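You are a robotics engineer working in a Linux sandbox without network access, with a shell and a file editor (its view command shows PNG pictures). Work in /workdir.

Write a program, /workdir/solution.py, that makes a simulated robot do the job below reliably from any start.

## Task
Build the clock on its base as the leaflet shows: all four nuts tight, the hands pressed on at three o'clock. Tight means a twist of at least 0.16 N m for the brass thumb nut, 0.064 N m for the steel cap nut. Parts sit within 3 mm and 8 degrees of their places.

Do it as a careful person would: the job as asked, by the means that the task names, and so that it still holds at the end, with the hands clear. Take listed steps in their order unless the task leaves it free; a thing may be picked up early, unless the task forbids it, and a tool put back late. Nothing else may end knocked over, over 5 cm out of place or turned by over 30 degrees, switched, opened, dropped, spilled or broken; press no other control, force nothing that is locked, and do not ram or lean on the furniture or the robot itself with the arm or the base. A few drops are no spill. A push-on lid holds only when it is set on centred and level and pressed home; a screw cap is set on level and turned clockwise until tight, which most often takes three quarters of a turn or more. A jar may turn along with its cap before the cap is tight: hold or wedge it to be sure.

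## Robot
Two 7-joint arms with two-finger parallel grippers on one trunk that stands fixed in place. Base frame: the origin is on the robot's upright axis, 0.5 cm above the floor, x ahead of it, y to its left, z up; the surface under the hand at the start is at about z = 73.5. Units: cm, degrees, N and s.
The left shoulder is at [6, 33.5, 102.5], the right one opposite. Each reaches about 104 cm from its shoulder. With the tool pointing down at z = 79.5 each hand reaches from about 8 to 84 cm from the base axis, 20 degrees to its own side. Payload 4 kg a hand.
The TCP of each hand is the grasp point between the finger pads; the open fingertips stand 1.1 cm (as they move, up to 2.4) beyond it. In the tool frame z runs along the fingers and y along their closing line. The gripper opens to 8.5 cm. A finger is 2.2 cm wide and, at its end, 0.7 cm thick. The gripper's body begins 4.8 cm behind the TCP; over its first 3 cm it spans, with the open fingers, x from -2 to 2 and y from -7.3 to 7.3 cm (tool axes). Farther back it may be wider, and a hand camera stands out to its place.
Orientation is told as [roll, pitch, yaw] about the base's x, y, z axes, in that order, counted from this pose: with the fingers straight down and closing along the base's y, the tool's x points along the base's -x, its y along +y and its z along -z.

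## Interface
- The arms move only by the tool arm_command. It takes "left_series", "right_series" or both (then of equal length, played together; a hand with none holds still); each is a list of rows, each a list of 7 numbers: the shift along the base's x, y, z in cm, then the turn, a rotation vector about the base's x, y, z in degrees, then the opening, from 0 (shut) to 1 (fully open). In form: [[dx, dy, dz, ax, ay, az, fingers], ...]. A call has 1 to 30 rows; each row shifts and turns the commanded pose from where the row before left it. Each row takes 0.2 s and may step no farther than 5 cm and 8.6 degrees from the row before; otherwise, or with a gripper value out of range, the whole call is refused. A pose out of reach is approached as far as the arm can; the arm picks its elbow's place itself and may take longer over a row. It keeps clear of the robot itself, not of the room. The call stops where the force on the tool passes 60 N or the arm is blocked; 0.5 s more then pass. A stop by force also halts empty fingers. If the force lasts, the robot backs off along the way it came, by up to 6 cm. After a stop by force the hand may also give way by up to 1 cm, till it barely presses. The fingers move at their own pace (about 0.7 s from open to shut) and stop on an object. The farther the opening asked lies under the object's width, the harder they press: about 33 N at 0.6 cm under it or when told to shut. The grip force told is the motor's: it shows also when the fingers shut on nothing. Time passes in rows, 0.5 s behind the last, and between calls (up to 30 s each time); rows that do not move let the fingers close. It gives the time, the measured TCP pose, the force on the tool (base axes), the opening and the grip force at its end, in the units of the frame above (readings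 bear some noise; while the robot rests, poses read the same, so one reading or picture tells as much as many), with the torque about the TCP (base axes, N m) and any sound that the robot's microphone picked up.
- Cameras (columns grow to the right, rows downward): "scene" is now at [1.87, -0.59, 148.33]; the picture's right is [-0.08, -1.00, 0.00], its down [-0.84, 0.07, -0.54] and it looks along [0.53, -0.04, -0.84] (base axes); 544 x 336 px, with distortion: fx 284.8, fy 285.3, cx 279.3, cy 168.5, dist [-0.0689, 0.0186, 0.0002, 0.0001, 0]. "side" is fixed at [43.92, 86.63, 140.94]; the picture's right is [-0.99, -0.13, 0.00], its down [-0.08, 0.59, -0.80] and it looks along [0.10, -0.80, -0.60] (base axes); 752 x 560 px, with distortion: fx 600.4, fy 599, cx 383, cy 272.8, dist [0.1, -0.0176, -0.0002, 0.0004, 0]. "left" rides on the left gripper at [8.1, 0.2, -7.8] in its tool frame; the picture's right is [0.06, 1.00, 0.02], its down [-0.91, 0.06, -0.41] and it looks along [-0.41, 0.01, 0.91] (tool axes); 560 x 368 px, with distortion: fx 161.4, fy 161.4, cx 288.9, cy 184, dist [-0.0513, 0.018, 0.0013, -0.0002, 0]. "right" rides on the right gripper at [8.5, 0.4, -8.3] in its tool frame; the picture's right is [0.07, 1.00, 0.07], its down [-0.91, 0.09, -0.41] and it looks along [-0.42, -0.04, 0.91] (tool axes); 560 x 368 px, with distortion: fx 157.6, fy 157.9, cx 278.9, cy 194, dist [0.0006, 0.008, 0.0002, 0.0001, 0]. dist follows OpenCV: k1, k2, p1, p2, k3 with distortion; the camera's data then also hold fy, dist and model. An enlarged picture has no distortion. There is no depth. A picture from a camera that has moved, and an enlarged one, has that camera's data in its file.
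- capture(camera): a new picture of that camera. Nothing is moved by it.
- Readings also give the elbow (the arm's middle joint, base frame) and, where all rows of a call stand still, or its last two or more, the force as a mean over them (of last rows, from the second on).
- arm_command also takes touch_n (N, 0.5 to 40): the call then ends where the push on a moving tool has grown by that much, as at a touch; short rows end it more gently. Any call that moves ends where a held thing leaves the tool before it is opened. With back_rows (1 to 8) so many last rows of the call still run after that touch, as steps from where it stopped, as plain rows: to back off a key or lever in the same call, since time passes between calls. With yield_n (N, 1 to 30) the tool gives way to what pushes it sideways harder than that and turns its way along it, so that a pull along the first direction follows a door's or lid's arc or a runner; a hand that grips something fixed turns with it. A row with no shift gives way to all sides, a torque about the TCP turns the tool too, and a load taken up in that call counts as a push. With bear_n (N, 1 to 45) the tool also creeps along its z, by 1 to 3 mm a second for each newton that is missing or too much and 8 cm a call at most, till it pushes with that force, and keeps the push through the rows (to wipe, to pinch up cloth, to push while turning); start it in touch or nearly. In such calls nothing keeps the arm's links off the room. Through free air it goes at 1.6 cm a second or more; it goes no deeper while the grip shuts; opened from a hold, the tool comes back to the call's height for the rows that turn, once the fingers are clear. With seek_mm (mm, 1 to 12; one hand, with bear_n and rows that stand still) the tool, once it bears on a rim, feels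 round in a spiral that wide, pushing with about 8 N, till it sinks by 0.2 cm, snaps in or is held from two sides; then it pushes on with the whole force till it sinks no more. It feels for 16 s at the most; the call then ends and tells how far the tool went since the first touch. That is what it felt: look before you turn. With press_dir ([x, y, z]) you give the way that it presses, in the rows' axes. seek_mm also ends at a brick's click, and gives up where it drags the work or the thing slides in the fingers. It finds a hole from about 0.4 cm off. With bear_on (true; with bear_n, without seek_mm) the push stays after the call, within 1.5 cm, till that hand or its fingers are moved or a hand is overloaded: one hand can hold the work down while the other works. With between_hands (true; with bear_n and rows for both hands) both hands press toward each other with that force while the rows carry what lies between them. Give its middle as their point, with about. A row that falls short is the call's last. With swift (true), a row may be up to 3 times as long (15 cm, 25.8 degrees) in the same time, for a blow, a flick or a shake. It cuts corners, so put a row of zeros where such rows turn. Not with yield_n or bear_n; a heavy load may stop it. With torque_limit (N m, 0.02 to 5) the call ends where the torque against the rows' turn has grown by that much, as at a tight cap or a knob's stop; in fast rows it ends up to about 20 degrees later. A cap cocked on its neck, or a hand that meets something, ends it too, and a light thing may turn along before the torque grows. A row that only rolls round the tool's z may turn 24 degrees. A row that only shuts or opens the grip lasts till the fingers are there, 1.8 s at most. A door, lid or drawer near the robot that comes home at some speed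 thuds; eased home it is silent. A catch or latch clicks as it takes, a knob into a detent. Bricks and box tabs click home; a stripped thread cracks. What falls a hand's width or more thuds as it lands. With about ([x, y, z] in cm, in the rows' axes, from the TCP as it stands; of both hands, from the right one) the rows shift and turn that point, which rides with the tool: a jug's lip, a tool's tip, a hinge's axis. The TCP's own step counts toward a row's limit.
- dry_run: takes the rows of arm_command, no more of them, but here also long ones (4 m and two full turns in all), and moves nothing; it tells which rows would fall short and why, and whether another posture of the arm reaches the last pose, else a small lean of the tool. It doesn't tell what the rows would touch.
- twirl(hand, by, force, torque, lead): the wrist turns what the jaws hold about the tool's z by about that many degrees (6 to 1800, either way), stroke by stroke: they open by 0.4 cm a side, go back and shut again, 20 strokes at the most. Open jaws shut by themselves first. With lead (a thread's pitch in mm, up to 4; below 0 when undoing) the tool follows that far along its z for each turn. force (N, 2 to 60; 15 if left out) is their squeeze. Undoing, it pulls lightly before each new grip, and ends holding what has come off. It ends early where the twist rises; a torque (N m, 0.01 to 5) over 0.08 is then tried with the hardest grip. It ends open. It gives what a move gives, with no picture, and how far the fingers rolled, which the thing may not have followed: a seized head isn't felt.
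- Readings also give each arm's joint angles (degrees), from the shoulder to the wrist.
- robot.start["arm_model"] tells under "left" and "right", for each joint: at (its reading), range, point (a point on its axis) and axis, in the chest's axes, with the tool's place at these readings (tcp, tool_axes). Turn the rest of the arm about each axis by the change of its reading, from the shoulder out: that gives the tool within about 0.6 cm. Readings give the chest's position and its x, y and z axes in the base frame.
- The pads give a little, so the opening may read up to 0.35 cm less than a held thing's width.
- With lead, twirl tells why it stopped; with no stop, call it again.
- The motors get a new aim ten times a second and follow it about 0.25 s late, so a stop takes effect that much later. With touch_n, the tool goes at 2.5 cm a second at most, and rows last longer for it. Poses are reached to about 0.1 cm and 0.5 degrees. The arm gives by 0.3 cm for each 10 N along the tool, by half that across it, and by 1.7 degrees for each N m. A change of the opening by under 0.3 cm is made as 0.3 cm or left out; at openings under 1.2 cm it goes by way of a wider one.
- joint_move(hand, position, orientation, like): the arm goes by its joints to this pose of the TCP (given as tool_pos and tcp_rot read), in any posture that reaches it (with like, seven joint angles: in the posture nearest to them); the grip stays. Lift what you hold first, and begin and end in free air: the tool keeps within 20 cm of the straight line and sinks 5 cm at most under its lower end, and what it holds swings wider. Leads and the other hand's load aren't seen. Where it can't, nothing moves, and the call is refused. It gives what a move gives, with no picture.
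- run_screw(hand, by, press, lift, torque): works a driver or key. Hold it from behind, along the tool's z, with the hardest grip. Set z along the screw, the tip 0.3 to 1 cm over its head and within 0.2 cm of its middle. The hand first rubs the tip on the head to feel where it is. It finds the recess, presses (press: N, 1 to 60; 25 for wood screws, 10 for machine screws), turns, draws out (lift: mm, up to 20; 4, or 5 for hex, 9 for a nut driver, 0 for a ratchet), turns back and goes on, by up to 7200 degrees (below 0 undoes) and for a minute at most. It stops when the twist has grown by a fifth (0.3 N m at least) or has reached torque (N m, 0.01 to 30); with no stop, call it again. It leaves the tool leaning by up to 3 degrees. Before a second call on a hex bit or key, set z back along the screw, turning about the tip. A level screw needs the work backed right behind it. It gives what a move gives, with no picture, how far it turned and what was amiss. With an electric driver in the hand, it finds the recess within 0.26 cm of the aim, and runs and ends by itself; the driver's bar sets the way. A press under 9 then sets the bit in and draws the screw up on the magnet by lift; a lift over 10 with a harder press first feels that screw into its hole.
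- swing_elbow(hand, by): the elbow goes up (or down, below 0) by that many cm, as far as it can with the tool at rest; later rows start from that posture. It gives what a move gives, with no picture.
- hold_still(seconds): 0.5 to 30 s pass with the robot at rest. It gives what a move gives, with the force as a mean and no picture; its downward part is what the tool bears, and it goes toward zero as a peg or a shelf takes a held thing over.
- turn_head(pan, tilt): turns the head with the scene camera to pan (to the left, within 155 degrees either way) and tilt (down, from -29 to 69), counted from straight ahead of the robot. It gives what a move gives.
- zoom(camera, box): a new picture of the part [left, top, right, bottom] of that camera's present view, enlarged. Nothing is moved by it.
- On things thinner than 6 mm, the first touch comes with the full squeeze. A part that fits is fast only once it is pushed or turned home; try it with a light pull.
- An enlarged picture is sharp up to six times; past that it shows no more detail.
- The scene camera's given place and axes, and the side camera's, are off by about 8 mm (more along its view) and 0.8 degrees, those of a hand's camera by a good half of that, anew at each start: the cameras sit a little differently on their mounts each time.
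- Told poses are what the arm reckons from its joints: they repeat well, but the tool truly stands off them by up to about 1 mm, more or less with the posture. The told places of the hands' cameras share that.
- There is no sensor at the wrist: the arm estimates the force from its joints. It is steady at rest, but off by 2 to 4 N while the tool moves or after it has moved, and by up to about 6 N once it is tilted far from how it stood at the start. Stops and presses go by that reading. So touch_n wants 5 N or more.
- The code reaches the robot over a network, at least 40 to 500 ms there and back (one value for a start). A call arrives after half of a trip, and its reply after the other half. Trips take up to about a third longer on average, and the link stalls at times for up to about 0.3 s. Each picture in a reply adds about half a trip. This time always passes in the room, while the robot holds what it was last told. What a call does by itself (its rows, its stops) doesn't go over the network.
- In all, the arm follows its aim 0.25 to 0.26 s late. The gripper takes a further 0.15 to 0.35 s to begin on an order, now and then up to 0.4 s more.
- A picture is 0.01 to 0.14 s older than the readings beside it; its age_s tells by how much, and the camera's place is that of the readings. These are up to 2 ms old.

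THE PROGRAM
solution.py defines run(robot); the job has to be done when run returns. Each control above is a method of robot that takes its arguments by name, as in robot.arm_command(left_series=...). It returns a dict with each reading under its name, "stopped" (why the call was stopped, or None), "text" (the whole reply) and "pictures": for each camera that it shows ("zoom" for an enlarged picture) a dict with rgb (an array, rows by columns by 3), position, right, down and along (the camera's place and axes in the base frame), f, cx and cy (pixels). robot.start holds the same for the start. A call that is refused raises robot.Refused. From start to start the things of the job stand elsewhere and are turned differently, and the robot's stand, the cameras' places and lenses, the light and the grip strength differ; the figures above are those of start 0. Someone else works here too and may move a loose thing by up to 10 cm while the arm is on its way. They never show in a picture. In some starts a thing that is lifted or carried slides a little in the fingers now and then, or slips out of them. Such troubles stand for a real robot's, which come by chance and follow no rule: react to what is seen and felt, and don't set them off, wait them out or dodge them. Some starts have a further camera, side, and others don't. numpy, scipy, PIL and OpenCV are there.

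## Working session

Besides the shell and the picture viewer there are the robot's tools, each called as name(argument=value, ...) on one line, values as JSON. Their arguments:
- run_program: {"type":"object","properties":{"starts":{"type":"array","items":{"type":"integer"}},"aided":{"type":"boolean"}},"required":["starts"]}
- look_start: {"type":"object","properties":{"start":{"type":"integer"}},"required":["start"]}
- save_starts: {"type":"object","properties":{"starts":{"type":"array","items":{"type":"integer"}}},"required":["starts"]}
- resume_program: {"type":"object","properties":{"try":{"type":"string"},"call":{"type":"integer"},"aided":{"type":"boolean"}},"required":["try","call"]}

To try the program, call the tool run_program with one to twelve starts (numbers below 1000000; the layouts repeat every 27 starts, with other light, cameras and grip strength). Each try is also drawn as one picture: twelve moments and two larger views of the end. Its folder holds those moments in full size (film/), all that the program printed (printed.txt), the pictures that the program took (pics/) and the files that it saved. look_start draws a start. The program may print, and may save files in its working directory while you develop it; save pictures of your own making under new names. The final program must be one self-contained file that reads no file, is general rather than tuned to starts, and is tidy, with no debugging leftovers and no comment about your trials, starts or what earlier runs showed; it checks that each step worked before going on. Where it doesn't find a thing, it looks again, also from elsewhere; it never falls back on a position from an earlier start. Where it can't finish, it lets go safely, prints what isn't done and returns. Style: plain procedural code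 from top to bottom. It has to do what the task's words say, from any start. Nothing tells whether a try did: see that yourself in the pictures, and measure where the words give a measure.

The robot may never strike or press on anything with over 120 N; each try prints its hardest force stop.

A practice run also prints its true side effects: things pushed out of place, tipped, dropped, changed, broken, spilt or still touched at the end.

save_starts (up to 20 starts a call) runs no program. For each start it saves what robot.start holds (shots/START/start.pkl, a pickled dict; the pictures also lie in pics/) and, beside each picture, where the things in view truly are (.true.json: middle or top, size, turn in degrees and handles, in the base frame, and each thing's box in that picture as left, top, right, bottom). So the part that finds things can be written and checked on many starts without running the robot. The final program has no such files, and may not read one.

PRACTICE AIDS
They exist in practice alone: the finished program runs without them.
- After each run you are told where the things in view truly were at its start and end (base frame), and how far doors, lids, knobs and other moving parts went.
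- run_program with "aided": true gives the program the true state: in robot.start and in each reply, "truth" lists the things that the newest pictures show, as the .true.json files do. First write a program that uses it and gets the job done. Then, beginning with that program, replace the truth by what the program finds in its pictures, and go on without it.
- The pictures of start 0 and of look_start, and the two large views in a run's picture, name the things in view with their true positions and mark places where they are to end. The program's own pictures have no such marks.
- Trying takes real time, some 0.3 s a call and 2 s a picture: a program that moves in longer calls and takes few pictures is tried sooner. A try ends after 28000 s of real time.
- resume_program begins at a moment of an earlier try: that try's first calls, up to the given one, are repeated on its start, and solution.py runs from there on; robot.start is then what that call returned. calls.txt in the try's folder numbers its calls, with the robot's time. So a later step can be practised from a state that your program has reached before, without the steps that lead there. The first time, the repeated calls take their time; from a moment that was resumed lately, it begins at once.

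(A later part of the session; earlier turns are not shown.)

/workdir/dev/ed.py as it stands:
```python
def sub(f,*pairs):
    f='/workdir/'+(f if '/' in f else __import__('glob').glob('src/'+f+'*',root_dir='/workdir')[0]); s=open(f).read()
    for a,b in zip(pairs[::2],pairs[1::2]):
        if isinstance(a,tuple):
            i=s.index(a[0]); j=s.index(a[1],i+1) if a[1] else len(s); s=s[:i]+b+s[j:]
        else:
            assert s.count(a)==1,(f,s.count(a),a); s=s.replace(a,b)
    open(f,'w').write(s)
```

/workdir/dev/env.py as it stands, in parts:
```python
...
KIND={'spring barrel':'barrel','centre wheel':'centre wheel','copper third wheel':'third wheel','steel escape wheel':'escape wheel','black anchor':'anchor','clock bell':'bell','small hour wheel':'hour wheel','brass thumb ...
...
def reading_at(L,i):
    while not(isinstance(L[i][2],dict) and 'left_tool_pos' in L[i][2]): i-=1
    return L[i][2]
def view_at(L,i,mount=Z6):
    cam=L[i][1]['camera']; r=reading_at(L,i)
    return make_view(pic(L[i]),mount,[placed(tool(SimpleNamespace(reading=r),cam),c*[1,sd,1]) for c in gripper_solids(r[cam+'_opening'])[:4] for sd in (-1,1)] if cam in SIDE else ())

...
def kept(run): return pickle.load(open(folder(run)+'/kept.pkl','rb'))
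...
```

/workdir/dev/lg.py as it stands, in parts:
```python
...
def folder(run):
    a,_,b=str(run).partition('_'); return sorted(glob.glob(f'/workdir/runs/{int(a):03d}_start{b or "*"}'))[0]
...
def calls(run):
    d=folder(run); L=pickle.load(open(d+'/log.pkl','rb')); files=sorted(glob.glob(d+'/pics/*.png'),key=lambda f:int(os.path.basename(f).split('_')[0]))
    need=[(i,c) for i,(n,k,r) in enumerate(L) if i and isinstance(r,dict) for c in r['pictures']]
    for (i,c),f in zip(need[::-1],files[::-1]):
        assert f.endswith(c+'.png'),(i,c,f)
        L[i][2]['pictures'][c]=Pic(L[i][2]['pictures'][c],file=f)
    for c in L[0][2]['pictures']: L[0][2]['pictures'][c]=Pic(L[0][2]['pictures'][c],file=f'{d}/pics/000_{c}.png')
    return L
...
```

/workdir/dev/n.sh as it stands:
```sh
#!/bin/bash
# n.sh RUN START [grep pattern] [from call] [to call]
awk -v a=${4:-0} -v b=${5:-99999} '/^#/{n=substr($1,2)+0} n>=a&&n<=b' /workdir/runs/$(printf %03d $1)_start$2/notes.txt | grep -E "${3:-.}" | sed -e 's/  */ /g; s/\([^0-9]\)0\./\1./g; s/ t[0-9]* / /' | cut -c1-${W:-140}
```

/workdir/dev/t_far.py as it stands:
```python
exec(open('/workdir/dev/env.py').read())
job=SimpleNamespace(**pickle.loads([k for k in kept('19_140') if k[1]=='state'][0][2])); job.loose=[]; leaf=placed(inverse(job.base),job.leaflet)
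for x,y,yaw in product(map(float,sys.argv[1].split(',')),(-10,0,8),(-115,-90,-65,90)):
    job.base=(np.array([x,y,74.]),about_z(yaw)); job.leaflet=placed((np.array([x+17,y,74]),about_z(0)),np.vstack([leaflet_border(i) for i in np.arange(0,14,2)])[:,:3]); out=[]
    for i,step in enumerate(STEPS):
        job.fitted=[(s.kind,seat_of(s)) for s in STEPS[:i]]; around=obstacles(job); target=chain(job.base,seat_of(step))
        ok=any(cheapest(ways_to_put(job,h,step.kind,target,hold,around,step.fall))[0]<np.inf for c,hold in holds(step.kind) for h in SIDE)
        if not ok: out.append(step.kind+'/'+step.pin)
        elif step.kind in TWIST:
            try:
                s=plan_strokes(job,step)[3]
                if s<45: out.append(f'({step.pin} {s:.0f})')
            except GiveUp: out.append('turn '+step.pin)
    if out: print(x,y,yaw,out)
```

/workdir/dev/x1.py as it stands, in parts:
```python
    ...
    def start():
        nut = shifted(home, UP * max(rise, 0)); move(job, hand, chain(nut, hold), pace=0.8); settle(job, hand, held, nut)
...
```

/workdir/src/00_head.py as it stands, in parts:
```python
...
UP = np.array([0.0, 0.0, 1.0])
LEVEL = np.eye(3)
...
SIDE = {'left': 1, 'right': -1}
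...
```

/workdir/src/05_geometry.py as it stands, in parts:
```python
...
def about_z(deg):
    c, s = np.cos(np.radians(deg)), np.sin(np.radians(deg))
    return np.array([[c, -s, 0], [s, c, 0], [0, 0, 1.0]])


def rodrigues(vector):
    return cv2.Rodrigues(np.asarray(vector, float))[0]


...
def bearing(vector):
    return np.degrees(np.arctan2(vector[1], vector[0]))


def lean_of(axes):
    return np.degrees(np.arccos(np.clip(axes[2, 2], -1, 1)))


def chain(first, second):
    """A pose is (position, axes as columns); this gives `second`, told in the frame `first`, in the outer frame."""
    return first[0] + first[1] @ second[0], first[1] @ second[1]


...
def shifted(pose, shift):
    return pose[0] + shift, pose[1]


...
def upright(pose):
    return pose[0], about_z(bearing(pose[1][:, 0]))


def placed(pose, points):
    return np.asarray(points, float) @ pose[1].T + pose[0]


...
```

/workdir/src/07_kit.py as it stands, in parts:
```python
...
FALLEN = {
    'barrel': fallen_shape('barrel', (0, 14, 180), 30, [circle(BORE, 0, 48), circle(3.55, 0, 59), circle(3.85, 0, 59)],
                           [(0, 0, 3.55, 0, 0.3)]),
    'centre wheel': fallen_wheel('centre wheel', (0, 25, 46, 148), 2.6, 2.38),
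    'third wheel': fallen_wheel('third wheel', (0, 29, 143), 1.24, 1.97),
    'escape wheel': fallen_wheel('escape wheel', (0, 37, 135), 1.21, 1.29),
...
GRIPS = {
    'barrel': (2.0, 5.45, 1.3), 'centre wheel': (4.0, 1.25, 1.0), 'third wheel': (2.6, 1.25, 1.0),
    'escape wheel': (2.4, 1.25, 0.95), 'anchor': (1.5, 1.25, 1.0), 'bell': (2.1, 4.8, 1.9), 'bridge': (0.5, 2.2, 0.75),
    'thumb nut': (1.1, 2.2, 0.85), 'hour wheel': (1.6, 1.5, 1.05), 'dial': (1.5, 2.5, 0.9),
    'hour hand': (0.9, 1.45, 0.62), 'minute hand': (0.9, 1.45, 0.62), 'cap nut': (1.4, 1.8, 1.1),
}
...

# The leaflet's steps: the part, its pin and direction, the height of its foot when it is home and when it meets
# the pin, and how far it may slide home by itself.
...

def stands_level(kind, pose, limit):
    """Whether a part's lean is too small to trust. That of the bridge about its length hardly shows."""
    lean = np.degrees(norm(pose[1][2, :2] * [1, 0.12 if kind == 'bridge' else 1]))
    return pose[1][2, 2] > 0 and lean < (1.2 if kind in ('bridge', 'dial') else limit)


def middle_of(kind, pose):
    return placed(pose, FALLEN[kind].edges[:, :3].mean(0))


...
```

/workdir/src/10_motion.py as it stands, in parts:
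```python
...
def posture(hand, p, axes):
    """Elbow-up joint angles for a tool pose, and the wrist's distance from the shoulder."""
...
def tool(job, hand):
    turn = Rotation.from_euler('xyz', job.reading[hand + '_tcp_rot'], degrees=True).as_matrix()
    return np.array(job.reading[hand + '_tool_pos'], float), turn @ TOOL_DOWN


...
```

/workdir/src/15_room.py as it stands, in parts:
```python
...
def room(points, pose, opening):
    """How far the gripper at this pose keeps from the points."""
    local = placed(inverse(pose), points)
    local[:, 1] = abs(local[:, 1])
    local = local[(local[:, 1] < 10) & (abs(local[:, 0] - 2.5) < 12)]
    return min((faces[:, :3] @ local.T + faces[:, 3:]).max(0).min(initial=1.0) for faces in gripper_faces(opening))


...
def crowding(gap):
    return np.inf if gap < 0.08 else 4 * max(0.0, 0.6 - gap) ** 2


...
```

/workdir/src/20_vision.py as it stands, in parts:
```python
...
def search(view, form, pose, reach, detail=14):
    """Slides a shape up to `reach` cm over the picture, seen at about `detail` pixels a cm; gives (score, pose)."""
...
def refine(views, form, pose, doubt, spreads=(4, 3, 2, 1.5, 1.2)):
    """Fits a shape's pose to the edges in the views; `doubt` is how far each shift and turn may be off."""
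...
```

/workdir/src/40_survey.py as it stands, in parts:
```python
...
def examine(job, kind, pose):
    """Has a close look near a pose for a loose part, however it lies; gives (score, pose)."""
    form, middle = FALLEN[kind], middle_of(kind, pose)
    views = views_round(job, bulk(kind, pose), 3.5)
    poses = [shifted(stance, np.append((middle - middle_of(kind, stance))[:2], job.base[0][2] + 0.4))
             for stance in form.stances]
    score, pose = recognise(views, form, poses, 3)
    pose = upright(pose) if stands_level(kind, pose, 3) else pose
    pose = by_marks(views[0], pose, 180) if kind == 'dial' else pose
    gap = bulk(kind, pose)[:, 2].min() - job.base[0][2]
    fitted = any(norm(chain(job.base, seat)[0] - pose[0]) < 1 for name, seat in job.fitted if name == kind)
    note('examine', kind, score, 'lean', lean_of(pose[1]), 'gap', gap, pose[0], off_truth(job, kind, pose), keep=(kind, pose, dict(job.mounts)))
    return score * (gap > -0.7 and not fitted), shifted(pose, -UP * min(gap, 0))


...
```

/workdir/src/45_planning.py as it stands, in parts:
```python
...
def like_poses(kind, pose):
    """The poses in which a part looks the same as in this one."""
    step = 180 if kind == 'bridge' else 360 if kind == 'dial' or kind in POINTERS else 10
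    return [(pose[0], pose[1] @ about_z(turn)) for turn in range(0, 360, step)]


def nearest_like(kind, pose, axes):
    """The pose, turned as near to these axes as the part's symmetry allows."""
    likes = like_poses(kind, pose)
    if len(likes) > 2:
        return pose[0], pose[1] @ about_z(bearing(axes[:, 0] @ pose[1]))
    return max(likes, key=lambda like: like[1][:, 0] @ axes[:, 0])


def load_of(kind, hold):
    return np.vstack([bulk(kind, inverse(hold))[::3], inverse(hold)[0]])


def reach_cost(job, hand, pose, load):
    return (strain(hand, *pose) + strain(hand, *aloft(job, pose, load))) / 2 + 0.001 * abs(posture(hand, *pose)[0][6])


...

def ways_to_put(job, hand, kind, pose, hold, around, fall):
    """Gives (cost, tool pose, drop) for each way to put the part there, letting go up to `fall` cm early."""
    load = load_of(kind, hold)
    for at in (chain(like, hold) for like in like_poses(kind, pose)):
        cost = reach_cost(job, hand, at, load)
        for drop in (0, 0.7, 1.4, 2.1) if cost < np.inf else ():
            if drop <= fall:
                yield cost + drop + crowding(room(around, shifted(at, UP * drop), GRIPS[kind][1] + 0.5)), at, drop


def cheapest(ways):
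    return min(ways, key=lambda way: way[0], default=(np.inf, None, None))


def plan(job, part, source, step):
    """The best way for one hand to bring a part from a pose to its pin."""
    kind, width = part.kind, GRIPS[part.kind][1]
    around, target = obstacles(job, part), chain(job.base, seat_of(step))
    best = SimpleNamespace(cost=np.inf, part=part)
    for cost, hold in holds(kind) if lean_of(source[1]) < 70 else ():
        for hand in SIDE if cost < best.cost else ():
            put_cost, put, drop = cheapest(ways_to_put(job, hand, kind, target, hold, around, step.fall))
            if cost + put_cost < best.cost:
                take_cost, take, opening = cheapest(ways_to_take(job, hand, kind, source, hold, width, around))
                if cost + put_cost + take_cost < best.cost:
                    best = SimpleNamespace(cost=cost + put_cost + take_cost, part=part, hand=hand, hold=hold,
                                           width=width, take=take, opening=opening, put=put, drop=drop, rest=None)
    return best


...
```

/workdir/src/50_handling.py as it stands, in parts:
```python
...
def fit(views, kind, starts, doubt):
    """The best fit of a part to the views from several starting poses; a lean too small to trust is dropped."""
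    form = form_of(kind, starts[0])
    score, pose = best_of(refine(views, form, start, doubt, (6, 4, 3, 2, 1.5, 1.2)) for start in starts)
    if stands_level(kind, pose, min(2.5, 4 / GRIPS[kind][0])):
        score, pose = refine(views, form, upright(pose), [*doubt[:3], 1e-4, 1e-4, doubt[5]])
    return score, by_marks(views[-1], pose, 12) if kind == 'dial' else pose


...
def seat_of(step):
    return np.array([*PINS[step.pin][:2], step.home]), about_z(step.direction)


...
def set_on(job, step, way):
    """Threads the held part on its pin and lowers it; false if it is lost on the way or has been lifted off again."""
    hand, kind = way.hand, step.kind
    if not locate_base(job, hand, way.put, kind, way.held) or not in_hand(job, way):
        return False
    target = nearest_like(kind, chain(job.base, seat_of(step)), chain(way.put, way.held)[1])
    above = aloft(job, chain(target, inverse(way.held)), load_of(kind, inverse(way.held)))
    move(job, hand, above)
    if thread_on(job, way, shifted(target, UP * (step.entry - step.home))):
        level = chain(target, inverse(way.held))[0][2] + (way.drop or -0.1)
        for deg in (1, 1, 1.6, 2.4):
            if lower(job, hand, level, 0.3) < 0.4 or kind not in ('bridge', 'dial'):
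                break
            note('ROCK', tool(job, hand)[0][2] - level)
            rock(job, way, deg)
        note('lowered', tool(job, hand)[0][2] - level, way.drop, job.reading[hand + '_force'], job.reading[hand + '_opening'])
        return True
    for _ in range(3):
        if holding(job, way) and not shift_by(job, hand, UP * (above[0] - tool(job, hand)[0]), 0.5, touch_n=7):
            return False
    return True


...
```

```bash
cd /workdir && python3 - <<'E'
exec(open('dev/ed.py').read())
sub('07',('def stands_level(','def middle_of('),'''def steadied(kind, pose, axes, limit):
    """The pose without its lean from these axes, if that is too small to trust. The bridge's roll hardly shows."""
    local = axes.T @ pose[1]
    lean = np.degrees(norm(local[2, :2] * [1, 0.12 if kind == 'bridge' else 1]))
    if local[2, 2] < 0 or lean > (1.2 if kind in ('bridge', 'dial') else limit):
        return pose
    return pose[0], axes @ about_z(bearing(local[:, 0]))


''','''# The leaflet's steps''','''# Parts that have to be held sideways on, and by how much their bores let them lean for the sake of the arm's reach.
LEANS = {'anchor': (0, 4, -4, 8, -8), 'bridge': (0, 3, -3, 5.5, -5.5)}

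# The leaflet's steps''')
sub('40','pose = upright(pose) if stands_level(kind, pose, 3) else pose','pose = steadied(kind, pose, LEVEL, 3)')
sub('50','''    if stands_level(kind, pose, min(2.5, 4 / GRIPS[kind][0])):
        score, pose = refine(views, form, upright(pose), [*doubt[:3], 1e-4, 1e-4, doubt[5]])
''','''    steady = steadied(kind, pose, starts[0][1], min(2.5, 4 / GRIPS[kind][0]))
    if steady is not pose:
        score, pose = refine(views, form, steady, [*doubt[:3], 1e-4, 1e-4, doubt[5]])
''','; a lean too small to trust is dropped."""','."""',
'''    target = nearest_like(kind, chain(job.base, seat_of(step)), chain(way.put, way.held)[1])
''','''    seat = nearest_like(kind, chain(job.base, seat_of(step)), chain(way.put, way.held)[1])
    target = leaning(seat, way.hold, way.lean)
''')
sub('45',('def ways_to_put(','def cheapest'),'''def leaning(pose, hold, deg):
    """The part's pose leant toward one of the fingers that hold it."""
    return pose[0], pose[1] @ rodrigues(np.radians(deg) * np.cross(UP, hold[1][:, 1]))


def ways_to_put(job, hand, kind, pose, hold, around, fall):
    """Gives (cost, tool pose, (drop, lean)) for each way to put the part there, letting go up to `fall` cm early."""
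    load = load_of(kind, hold)
    for like, lean in product(like_poses(kind, pose), LEANS.get(kind, [0])):
        at = chain(leaning(like, hold, lean), hold)
        cost = reach_cost(job, hand, at, load) + 0.6 * abs(lean)
        for drop in (0, 0.7, 1.4, 2.1) if cost < np.inf else ():
            if abs(lean) / 20 <= drop <= fall:
                gap = room(around, shifted(at, UP * drop), GRIPS[kind][1] + 0.5)
                yield cost + drop + crowding(gap), at, (drop, lean)


''','put_cost, put, drop = cheapest(','put_cost, put, manner = cheapest(',
'''width=width, take=take, opening=opening, put=put, drop=drop, rest=None)
''','''width=width, take=take, opening=opening, put=put, rest=None)
                    best.drop, best.lean = manner
''')
E
python3 dev/t_far.py 79,81,83; python3 -c "
import pickle; s=pickle.load(open('/workdir/shots/1/start.pkl','rb')); print([j['range'] for j in s['arm_model']['left']['joints']])"
```

```text
81.0 -10 -115 ['(bell 36)']
81.0 -10 -90 ['bridge/centre']
81.0 -10 90 ['bridge/centre']
81.0 0 -90 ['bridge/centre']
81.0 0 90 ['bridge/centre']
81.0 8 -90 ['bridge/centre']
81.0 8 90 ['bridge/centre']
83.0 -10 -115 ['turn bell']
83.0 -10 -90 ['bridge/centre', '(bell 36)']
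83.0 -10 90 ['bridge/centre']
83.0 0 -115 ['(bell 18)']
83.0 0 -90 ['bridge/centre']
83.0 0 90 ['bridge/centre']
83.0 8 -115 ['(bell 36)']
83.0 8 -90 ['bridge/centre']
83.0 8 90 ['bridge/centre']Traceback (most recent call last):
  File "<string>", line 2, in <module>
    import pickle; s=pickle.load(open('/workdir/shots/1/start.pkl','rb')); print([j['range'] for j in s['arm_model']['left']['joints']])
                                                                                                      ~~~~~~~~~~~~~~~~~~~~~~^^^^^^^^^^
KeyError: 'joints'
```

```bash
cd /workdir && python3 -c "
import pickle; s=pickle.load(open('/workdir/shots/1/start.pkl','rb')); print(s['arm_model']['left']['range'])"; python3 - <<'E'
exec(open('dev/env.py').read())
for run in ('19_140','19_137','19_88'):
    L=pickle.load(open(folder(run)+'/log.pkl','rb')); R=[]
    for n,k,r in L:
        if 'left_tool_pos' in r:
            for h in SIDE: R.append((posture(h,*tool(SimpleNamespace(reading=r),h))[1],r[h+'_joint angles'][3]))
    print(run,np.round(sorted(R)[-1],1))
E
for s in 88 27 137 140 143; do echo "--- $s"; W=130 dev/n.sh 19 $s "RELAY|LOST|examine|>> \['[^h]|thud|set down|calls|gate [123]" | grep -v "passed the\|force on the tool\|joint 1 at"| head -20; done; cat runs/019*/notes.txt | grep settle | awk '{print $4}' | sort -n | uniq -c | tr '\n' ' '
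```

```text
[[-175.0, 175.0], [-126.0, 126.0], [-175.0, 175.0], [2.0, 145.0], [-175.0, 175.0], [-117.0, 117.0], [-175.0, 175.0]]
19_140 [72.2 21.2]
19_137 [72.8 17.9]
19_88 [72.2 22.3]
--- 88
#267 == anchor anchor RELAY right .89 [ 1.5 -. . ] [113.03 -. ] 1.25 2.65
#281 set down [113.03 -. . ] [-.05 -.02 .04] lean .1 1.2
#289 examine anchor .59 lean .0 gap .16 [61.33 -9.77 74.74] off [.13 .13 .04] .6 tilt 0
#428 >> ['stopped in row 6 (left hand): the held thing left the tool; the commanded pose is now the measured o']
#428 LOST thumb nut
#451 examine thumb nut .61 lean .0 gap .03 [66.15 -2.28 74.59] off [-.05 .12 -.11] tilt 0
#457 examine thumb nut .69 lean .0 gap .07 [54.65 35.69 74.63] off [-.05 -.01 -.07] tilt 0
#463 examine thumb nut .73 lean .0 gap .05 [47.09 44.27 74.61] off [-.11 -.03 -.09] tilt 0
#644 >> ['stopped in row 10 (left hand): the held thing left the tool; the commanded pose is now the measured ']
#644 LOST thumb nut
#670 examine thumb nut .69 lean .0 gap .01 [59.92 27.15 74.63] off [-.08 .05 -.07] tilt 0
#676 examine thumb nut .66 lean .0 gap .04 [47.11 44.29 74.65] off [-.09 -.01 -.05] tilt 0
#1004 == minute hand centre RELAY right 3.11 [-12.5 32. . ] [-58.42 34. ] 1.45 2.85
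#1018 set down [-58.42 34. . ] [ .05 -.03 .1 ] lean 1.9 1.36
#1026 examine minute hand .75 lean .0 gap .07 [ 73.55 -31.43 74.67] off [ .14 .06 -.03] .3 tilt 0
#1243 calls 1243 real 2729 cpu 151
--- 27
#236 >> ['the left tool went since the first touch: [.16, -.34, -3.2]', 'stopped in row 3 (left hand): it sank and bears again, or
#236 gate 1 -2.55 [-3.1, -2.8, 2.8]
#251 LOST escape wheel
#289 examine escape wheel .62 lean .0 gap -.01 [39.13 13.33 73.26] off [-.07 -.07 -.04] tilt 0
#821 >> ['stopped in row 9 (left hand): the held thing left the tool; the commanded pose is now the measured o']
#821 LOST hour wheel
#852 examine hour wheel .49 lean .0 gap -.03 [ 34.91 -16.26 73.22] off [-.09 .04 -.08] tilt 0
#858 examine hour wheel .09 lean 127.31 gap -3.78 [58.69 -4.05 71. ] off [23.69 12.25 -2.3 ] tilt 0
#864 examine hour wheel .11 lean 118.53 gap 1.9 [58.86 -1.26 76.66] off [23.86 15.04 3.36] tilt 0
#870 examine hour wheel .1 lean 172.34 gap .63 [57.76 7.03 75.56] off [22.76 23.33 2.26] tilt 0
#876 examine hour wheel .08 lean 120.64 gap .28 [57.79 7.88 75.03] off [22.79 24.18 1.73] tilt 0
#923 >> ['stopped in row 5 (right hand): the held thing left the tool; the commanded pose is now the measured ']
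#923 LOST dial
#954 examine dial .88 lean .0 gap -.08 [ 61.84 -35.73 73.17] off [-.06 .07 -.13] .2 tilt 0
#1196 calls 1196 real 2650 cpu 197
--- 137
#149 gate 1 -.63 [-1.3, -.2, -3.8]
#1150 calls 1150 real 2912 cpu 106
--- 140
#484 >> ['stopped in row 6 (left hand): the held thing left the tool; the commanded pose is now the measured o']
#484 LOST thumb nut
#514 examine thumb nut .61 lean .0 gap .04 [ 50.34 -27.94 74.07] off [.04 .06 .07] tilt 0
#521 examine thumb nut .71 lean .0 gap -.03 [ 60.51 -46.58 73.99] off [ .01 .02 -.01] tilt 0
#712 calls 712 real 1447 cpu 113
--- 143
#698 LOST hour wheel
#726 examine hour wheel .55 lean .0 gap -.06 [45.27 26.08 73.68] off [-.03 -.02 -.02] tilt 0
#808 gate 1 -.52 [.2, .7, 1.2]
#827 >> ['stopped in row 7 (right hand): the held thing left the tool; the commanded pose is now the measured ']
#827 LOST hour hand
#853 examine hour hand .72 lean .0 gap .02 [ 54.49 -42.98 73.68] off [ .07 -.04 -.02] -.5 tilt 0
#980 >> ['the left tool went since the first touch: [-.04, .01, -.01]', 'stopped in row 3 (left hand): it sank and bears again, or
#980 gate 1 -.3 [1.4, .9, -.8]
#983 gate 2 -.31 [-2.5, -.1, 2.7]
#1069 calls 1069 real 2574 cpu 164
    177 0     112 1      50 2      24 3      10 4      10 5       4 6       1 7       3 9 
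```

```bash
cd /workdir && W=140 dev/n.sh 19 27 . 195 246 | grep -v state; echo; W=140 dev/n.sh 19 143 . 690 699| grep -v state;  W=140 dev/n.sh 19 143 "in hand|gate|settle|locate|lowered|seated" 955 992; echo; W=140 dev/n.sh 19 137 "in hand|gate|settle|locate" 130 150
```

```text
#198 seated centre wheel 2 .54 [-.04 .02 -.06] -.0 true off [-.02 .02 -.02] tilt 0
#198 == third wheel third direct left .17 [-. -. .] [-68.11 -. ] 1.25 2.65
#200 spot third wheel .66 off [-.06 -.02 .16] tilt 4
#204 inspect third wheel .68 off [ .01 -.07 .17] tilt 4 lean 3.92
#207 take third wheel [ . -. -.09] 1.16 False
#209 in hand third wheel .67 [ .05 -.03 -. ] lean 3.88 off [ .08 -.09 .21] tilt 4 1.16
#217 locate 10 [.01 .01 .03] [-. -.02 .02] off [-.12 -.01 -.03] tilt 0
#218 in hand third wheel .41 [ .54 -.05 . ] lean 3.01 off [ .25 -.45 .69] tilt 1 1.16
#222 in hand third wheel .41 [-.02 -.03 . ] lean .0 off [ .24 -.45 .74] tilt 3 1.16
#226 settle 4 .01 -.0
#228 gate 0 .66 [-1.6, -.1, .2]
#232 in hand third wheel .4 [-.02 .01 . ] lean .0 off [ .24 -.49 .73] tilt 3 1.16
#233 settle 1 .01 -.0
#236 >> ['the left tool went since the first touch: [.16, -.34, -3.2]', 'stopped in row 3 (left hand): it sank and bears again, or is held f
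#236 gate 1 -2.55 [-3.1, -2.8, 2.8]
#238 lowered .6 0 [-2.6, -2.5, 2.5] 1.16
#244 seated third wheel 2 .6 [ .03 .02 -.06] -.0 true off [-.14 -.07 .1 ] tilt 1
#244 == escape wheel escape direct right .03 [60. -. .] [51.88 -. ] 1.25 2.65

#690 seated thumb nut 2 .59 [ .01 -. .12] .0 true off [-.04 -.07 -.07] tilt 0
#690 TIGHT True True
#692 ANCHOR .89 3.39 off [-.02 -.15 .05] .4 tilt 2
#692 == hour wheel centre direct left .85 [ . -. .] [-38.02 -. ] 1.5 2.9
#694 spot hour wheel .57 off [ .02 -.08 -.03] tilt 0
#698 inspect hour wheel .48 off [ . -.14 . ] tilt 0 lean .0
#698 LOST hour wheel
#962 in hand cap nut .71 [.1 .01 . ] lean .0 off [ .02 -.12 .15] tilt 0 1.76
#970 locate 5 [.02 .03 .03] [-.01 -.1 .1 ] off [-.02 -.09 .05] tilt 0
#971 in hand cap nut .79 [.01 .03 . ] lean .0 off [ .01 -.08 .17] tilt 1 1.76
#974 in hand cap nut .78 [-.02 -.02 . ] lean .0 off [ .05 -.11 .14] tilt 1 1.76
#975 settle 1 .02 -.0
#976 gate 0 -.29 [.9, 1.5, 2.5]
#978 in hand cap nut .74 [-. .01 . ] lean .0 off [-.01 -.08 .22] tilt 0 1.76
#978 settle 0 .01 -.0
#980 gate 1 -.3 [1.4, .9, -.8]
#982 in hand cap nut .71 [.01 .02 . ] lean .0 off [ .01 -.1 .2 ] tilt 0 1.76
#982 settle 0 .02 -.0
#983 gate 2 -.31 [-2.5, -.1, 2.7]
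#985 lowered .79 0 [-1.2, -.8, .7] 1.76
#991 seated cap nut 2 .73 [-.01 .03 .67] -.0 true off [-.02 -.09 -.5 ] tilt 0

#137 locate 6 [.01 .02 .45] [ .1 -.04 -.01] off [.1 .03 . ] tilt 0
#138 in hand barrel .55 [-.02 -.03 . ] lean .0 off [.05 .04 .15] tilt 0 5.37
#141 in hand barrel .54 [ .03 -.01 . ] lean .0 off [.06 .02 .08] tilt 0 5.37
#142 settle 1 .02 .0
#143 gate 0 -.15 [-2.4, 1.7, 3.9]
#145 in hand barrel .55 [-.03 .06 . ] lean .0 off [.06 .04 .06] tilt 0 5.37
#148 settle 3 .01 .0
#149 gate 1 -.63 [-1.3, -.2, -3.8]
```

```bash
cd /workdir && python3 - <<'E'
exec(open('dev/env.py').read())
import re
for f in sorted(glob.glob('runs/01[4-9]_*/notes.txt')):
    last=None;cap=False
    for l in open(f):
        m=re.search(r'in hand (.*?) 0\.\d+ \[(.*?)\].*off \[(.*?)\].*tilt (\d+)',l)
        if m:
            a=np.array(m[2].split(),float); o=np.array(m[3].split(),float)
            if (abs(o[2])>.36 or abs(a[:2]).max()>.16) and norm(o)<3: print(f[5:17],re.sub(' +',' ',l.strip())[:120])
        if '== ' in l: cap='cap nut' in l
        if cap and 'gate' in l: print('CAP',l.split()[4],end=' ')
print(calls('19_143')[980][2]['stopped'])
E
```

```text
CAP -0.34 CAP -0.41 014_start62/ #935 t1330 in hand cap nut 0.82 [-0.18 -0.01 0. ] lean 0.0 off [-0.05 0.11 0.03] tilt 2 1.77
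CAP -0.28 CAP -0.29 CAP -0.34 CAP -0.29 CAP -0.29 CAP -0.39 016_start82/ #307 t399 in hand anchor 0.29 [-0.12 -0.01 -0. ] lean 0.0 off [-0.1 0.06 0.64] -8.0 tilt 16 1.19
016_start82/ #789 t1225 in hand dial 0.66 [ 0.25 -0.03 0. ] lean 0.0 off [0.05 0. 0.04] -0.1 tilt 0 2.49
CAP -0.37 016_start84/ #238 t300 in hand escape wheel 0.55 [-0. 0.18 0. ] lean 0.0 off [-0.11 -0. -0.09] tilt 1 1.23
CAP -0.39 018_start55/ #924 t1580 in hand dial 0.72 [ 0.22 0.11 -0. ] lean 0.0 off [ 0.01 -0.03 0.02] 0.2 tilt 0 2.51
CAP -0.4 018_start84/ #164 t205 in hand centre wheel 0.63 [0.18 0.03 0. ] lean 1.69 off [ 0.01 -0.08 -0.21] tilt 0 1.23
018_start84/ #997 t1646 in hand hour hand 0.62 [0.19 0.02 0.03] lean 0.0 off [-0.03 0.07 0.07] -0.5 tilt 0 1.41
CAP -0.36 018_start93/ #240 t258 in hand escape wheel 0.56 [ 0.34 -0.03 0. ] lean 2.11 off [ 0.34 -0.22 0.39] tilt 0 1.15
018_start93/ #243 t262 in hand escape wheel 0.57 [ 0.02 0.02 -0. ] lean 0.0 off [ 0.28 -0.18 0.4 ] tilt 1 1.15
018_start93/ #252 t272 in hand escape wheel 0.68 [-0.29 -0.01 0. ] lean 0.0 off [ 0.07 -0.09 0.14] tilt 2 1.15
018_start93/ #385 t404 in hand bridge 0.69 [-0.21 -0.01 0. ] lean 1.59 off [-0.04 0.14 -0.04] 179.5 tilt 1 2.2
CAP -0.32 019_start115 #378 t528 in hand bridge 0.69 [-0.29 -0.02 0. ] lean 2.02 off [-0.14 0.2 0.07] 0.3 tilt 0 2.19
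CAP -0.35 019_start140 #355 t448 in hand bridge 0.6 [-0.25 -0.02 -0. ] lean 0.0 off [-0.03 -0.1 0.12] 179.9 tilt 0 2.21
019_start143 #751 t1372 in hand hour wheel 0.54 [ 0.23 -0.04 0. ] lean 0.0 off [ 0.16 -0.16 0.44] tilt 0 1.4
019_start143 #790 t1437 in hand dial 0.38 [-0.22 0.11 0. ] lean 3.79 off [-0.15 0.23 1.56] -9.1 tilt 5 2.33
019_start143 #793 t1445 in hand dial 0.59 [0.09 0.13 0. ] lean 2.73 off [-0.33 -0.06 0.67] -0.7 tilt 2 2.33
019_start143 #804 t1459 in hand dial 0.78 [ 0.13 -0.34 -0. ] lean 0.0 off [0.07 0. 0.08] 0.2 tilt 1 2.33
CAP -0.29 CAP -0.3 CAP -0.31 019_start27/ #218 t301 in hand third wheel 0.41 [ 0.54 -0.05 0. ] lean 3.01 off [ 0.25 -0.45 0.69] tilt 1 1.16
019_start27/ #222 t308 in hand third wheel 0.41 [-0.02 -0.03 0. ] lean 0.0 off [ 0.24 -0.45 0.74] tilt 3 1.16
019_start27/ #232 t322 in hand third wheel 0.4 [-0.02 0.01 0. ] lean 0.0 off [ 0.24 -0.49 0.73] tilt 3 1.16
019_start27/ #347 t524 in hand anchor 0.65 [-0.19 -0.1 0.02] lean 3.02 off [-0.05 0.21 -0.08] 0.2 tilt 2 1.19
019_start27/ #594 t953 in hand thumb nut 0.61 [ 0.17 -0.01 0. ] lean 0.0 off [0.09 0.11 0.19] tilt 0 2.13
CAP -0.37 019_start88/ #399 t533 in hand bridge 0.66 [-0.34 0. 0. ] lean 2.28 off [-0.12 0.26 -0.13] 179.4 tilt 0 2.2
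019_start88/ #945 t1535 in hand dial 0.69 [ 0.03 0.01 -0. ] lean 0.0 off [0.07 0.08 0.43] 0.0 tilt 2 2.48
019_start88/ #1079 t1749 in hand minute hand 0.73 [ 0.03 0.01 -0. ] lean 7.04 off [-0.03 -0.02 0.66] 0.7 tilt 5 1.4
CAP -0.36 stopped in row 3 (left hand): it sank and bears again, or is held from two sides; the commanded pose is now the measured one
```

```bash
cd /workdir && cat > dev/t_hand.py <<'E'
exec(open('/workdir/dev/env.py').read())
rows=[]
for run in sys.argv[1:]:
    L=calls(run); prev=None
    for n,tag,k in kept(run):
        if tag!='in hand': continue
        kind,pose,mount,seen=k; hand=L[n][1]['camera']; now=tool(SimpleNamespace(reading=reading_at(L,n)),hand); ahead=np.cross(UP,now[1][:,1])
        if norm(seen[0]-pose[0])<.13 and lean_of(seen[1].T@pose[1])<4: continue
        v=view_at(L,n,mount); T=[t for t in L[n][2]['truth'] if KIND.get(t['name'])==kind]; t=min(T,key=lambda t:norm(t['centre']-pose[0]))
        E=FALLEN[kind].edges[:,:3]; c=np.r_[(E.min(0)+E.max(0))[:2]/2,GRIPS[kind][0]/2]; F=np.column_stack([ahead,now[1][:,1],UP])
        yd=1e-3 if kind=='anchor' else .02
        sa,A=fit([v],kind,[shifted(pose,ahead*b) for b in np.arange(-.6,.7,.15)],[.1,.1,1e-3,.02,.02,yd])
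        sb,B=fit([v],kind,[shifted(pose,-UP*b) for b in np.arange(-.3,.95,.15)],[.02,.02,.3,.02,.02,yd])
        sc,C=fit([v],kind,[A,B],[.3,.3,.3,.05,.05,yd])
        f=lambda P:((placed(P,c)-placed(pose,c))@F)[[0,2]].round(2)
        print(run,n,kind[:7],'true',((t['centre']-placed(pose,c))@F)[[0,2]].round(2),'A %.2f'%sa,f(A),'B %.2f'%sb,f(B),'C %.2f'%sc,f(C))
E
python3 dev/t_hand.py 18_93 18_84 18_55 19_143 19_27 19_88 19_140 | sed 's/  */ /g; s/0\././g'
```

```text
18_93 168 centre true [ .09 -.09] A .63 [ .11 -. ] B .76 [ .03 -.09] C .76 [ .03 -.09]
18_93 240 escape true [-.06 -.39] A .56 [.3 . ] B .71 [-.01 -.31] C .72 [ . -.28]
18_93 252 escape true [-.38 -.04] A .68 [-.29 . ] B .58 [-. .3] C .76 [-.29 .04]
18_93 385 bridge true [-.06 .29] A .69 [-.2 . ] B .77 [-.02 .19] C .74 [.05 .12]
18_84 164 centre true [.2 .22] A .63 [.13 . ] B .67 [.12 .19] C .68 [.12 .19]
18_84 997 hour ha true [.13 . ] A .63 [.18 .03] B .70 [ .03 -.26] C .74 [ .09 -.15]
18_55 692 thumb n true [.11 .01] A .89 [.07 . ] B .86 [ .01 -.06] C .89 [.07 . ]
18_55 885 hour wh true [ .02 -.19] A .69 [.15 . ] B .74 [ .02 -.16] C .75 [ .09 -.07]
18_55 924 dial true [ .21 -.07] A .72 [ .22 -. ] B .54 [ .14 -.08] C .77 [ .23 -.05]
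19_143 751 hour wh true [ .01 -.34] A .54 [.23 . ] B .76 [ .01 -.26] C .76 [ .03 -.24]
19_143 778 dial true [ .06 -.16] A .67 [.08 . ] B .67 [ .04 -.19] C .78 [ .1 -.25]
19_143 790 dial true [ .02 -.81] A .38 [-.19 . ] B .78 [-. -.83] C .80 [ .02 -.86]
19_143 793 dial true [ .16 -.52] A .59 [.1 . ] B .60 [-.02 -.41] C .80 [ .17 -.52]
19_143 804 dial true [.12 .07] A .78 [ .14 -. ] B .56 [.02 .17] C .79 [ .13 -. ]
19_27 218 third w true [ .04 -.69] A .41 [.51 . ] B .74 [ .04 -.56] C .75 [ .06 -.54]
19_27 347 anchor true [.02 .15] A .65 [-.17 -. ] B .74 [. .2] C .73 [-.07 .12]
19_27 350 anchor true [.11 .28] A .43 [-.12 .01] B .56 [. .17] C .73 [.16 .35]
19_27 594 thumb n true [ .04 -.24] A .62 [.17 . ] B .92 [ .01 -.19] C .92 [ .01 -.18]
19_88 399 bridge true [-.05 .18] A .66 [-.35 . ] B .62 [ .01 -.35] C .67 [-.35 .03]
19_88 926 dial true [ .04 -.15] A .70 [.16 . ] B .71 [ .12 -.14] C .74 [ .15 -.17]
19_140 327 bridge true [ .03 -.03] A .83 [.16 . ] B .79 [ .02 -.33] C .83 [ .15 -. ]
19_140 355 bridge true [-.14 -.07] A .61 [-.24 -. ] B .55 [ .01 -.11] C .62 [-.29 -.18]
```

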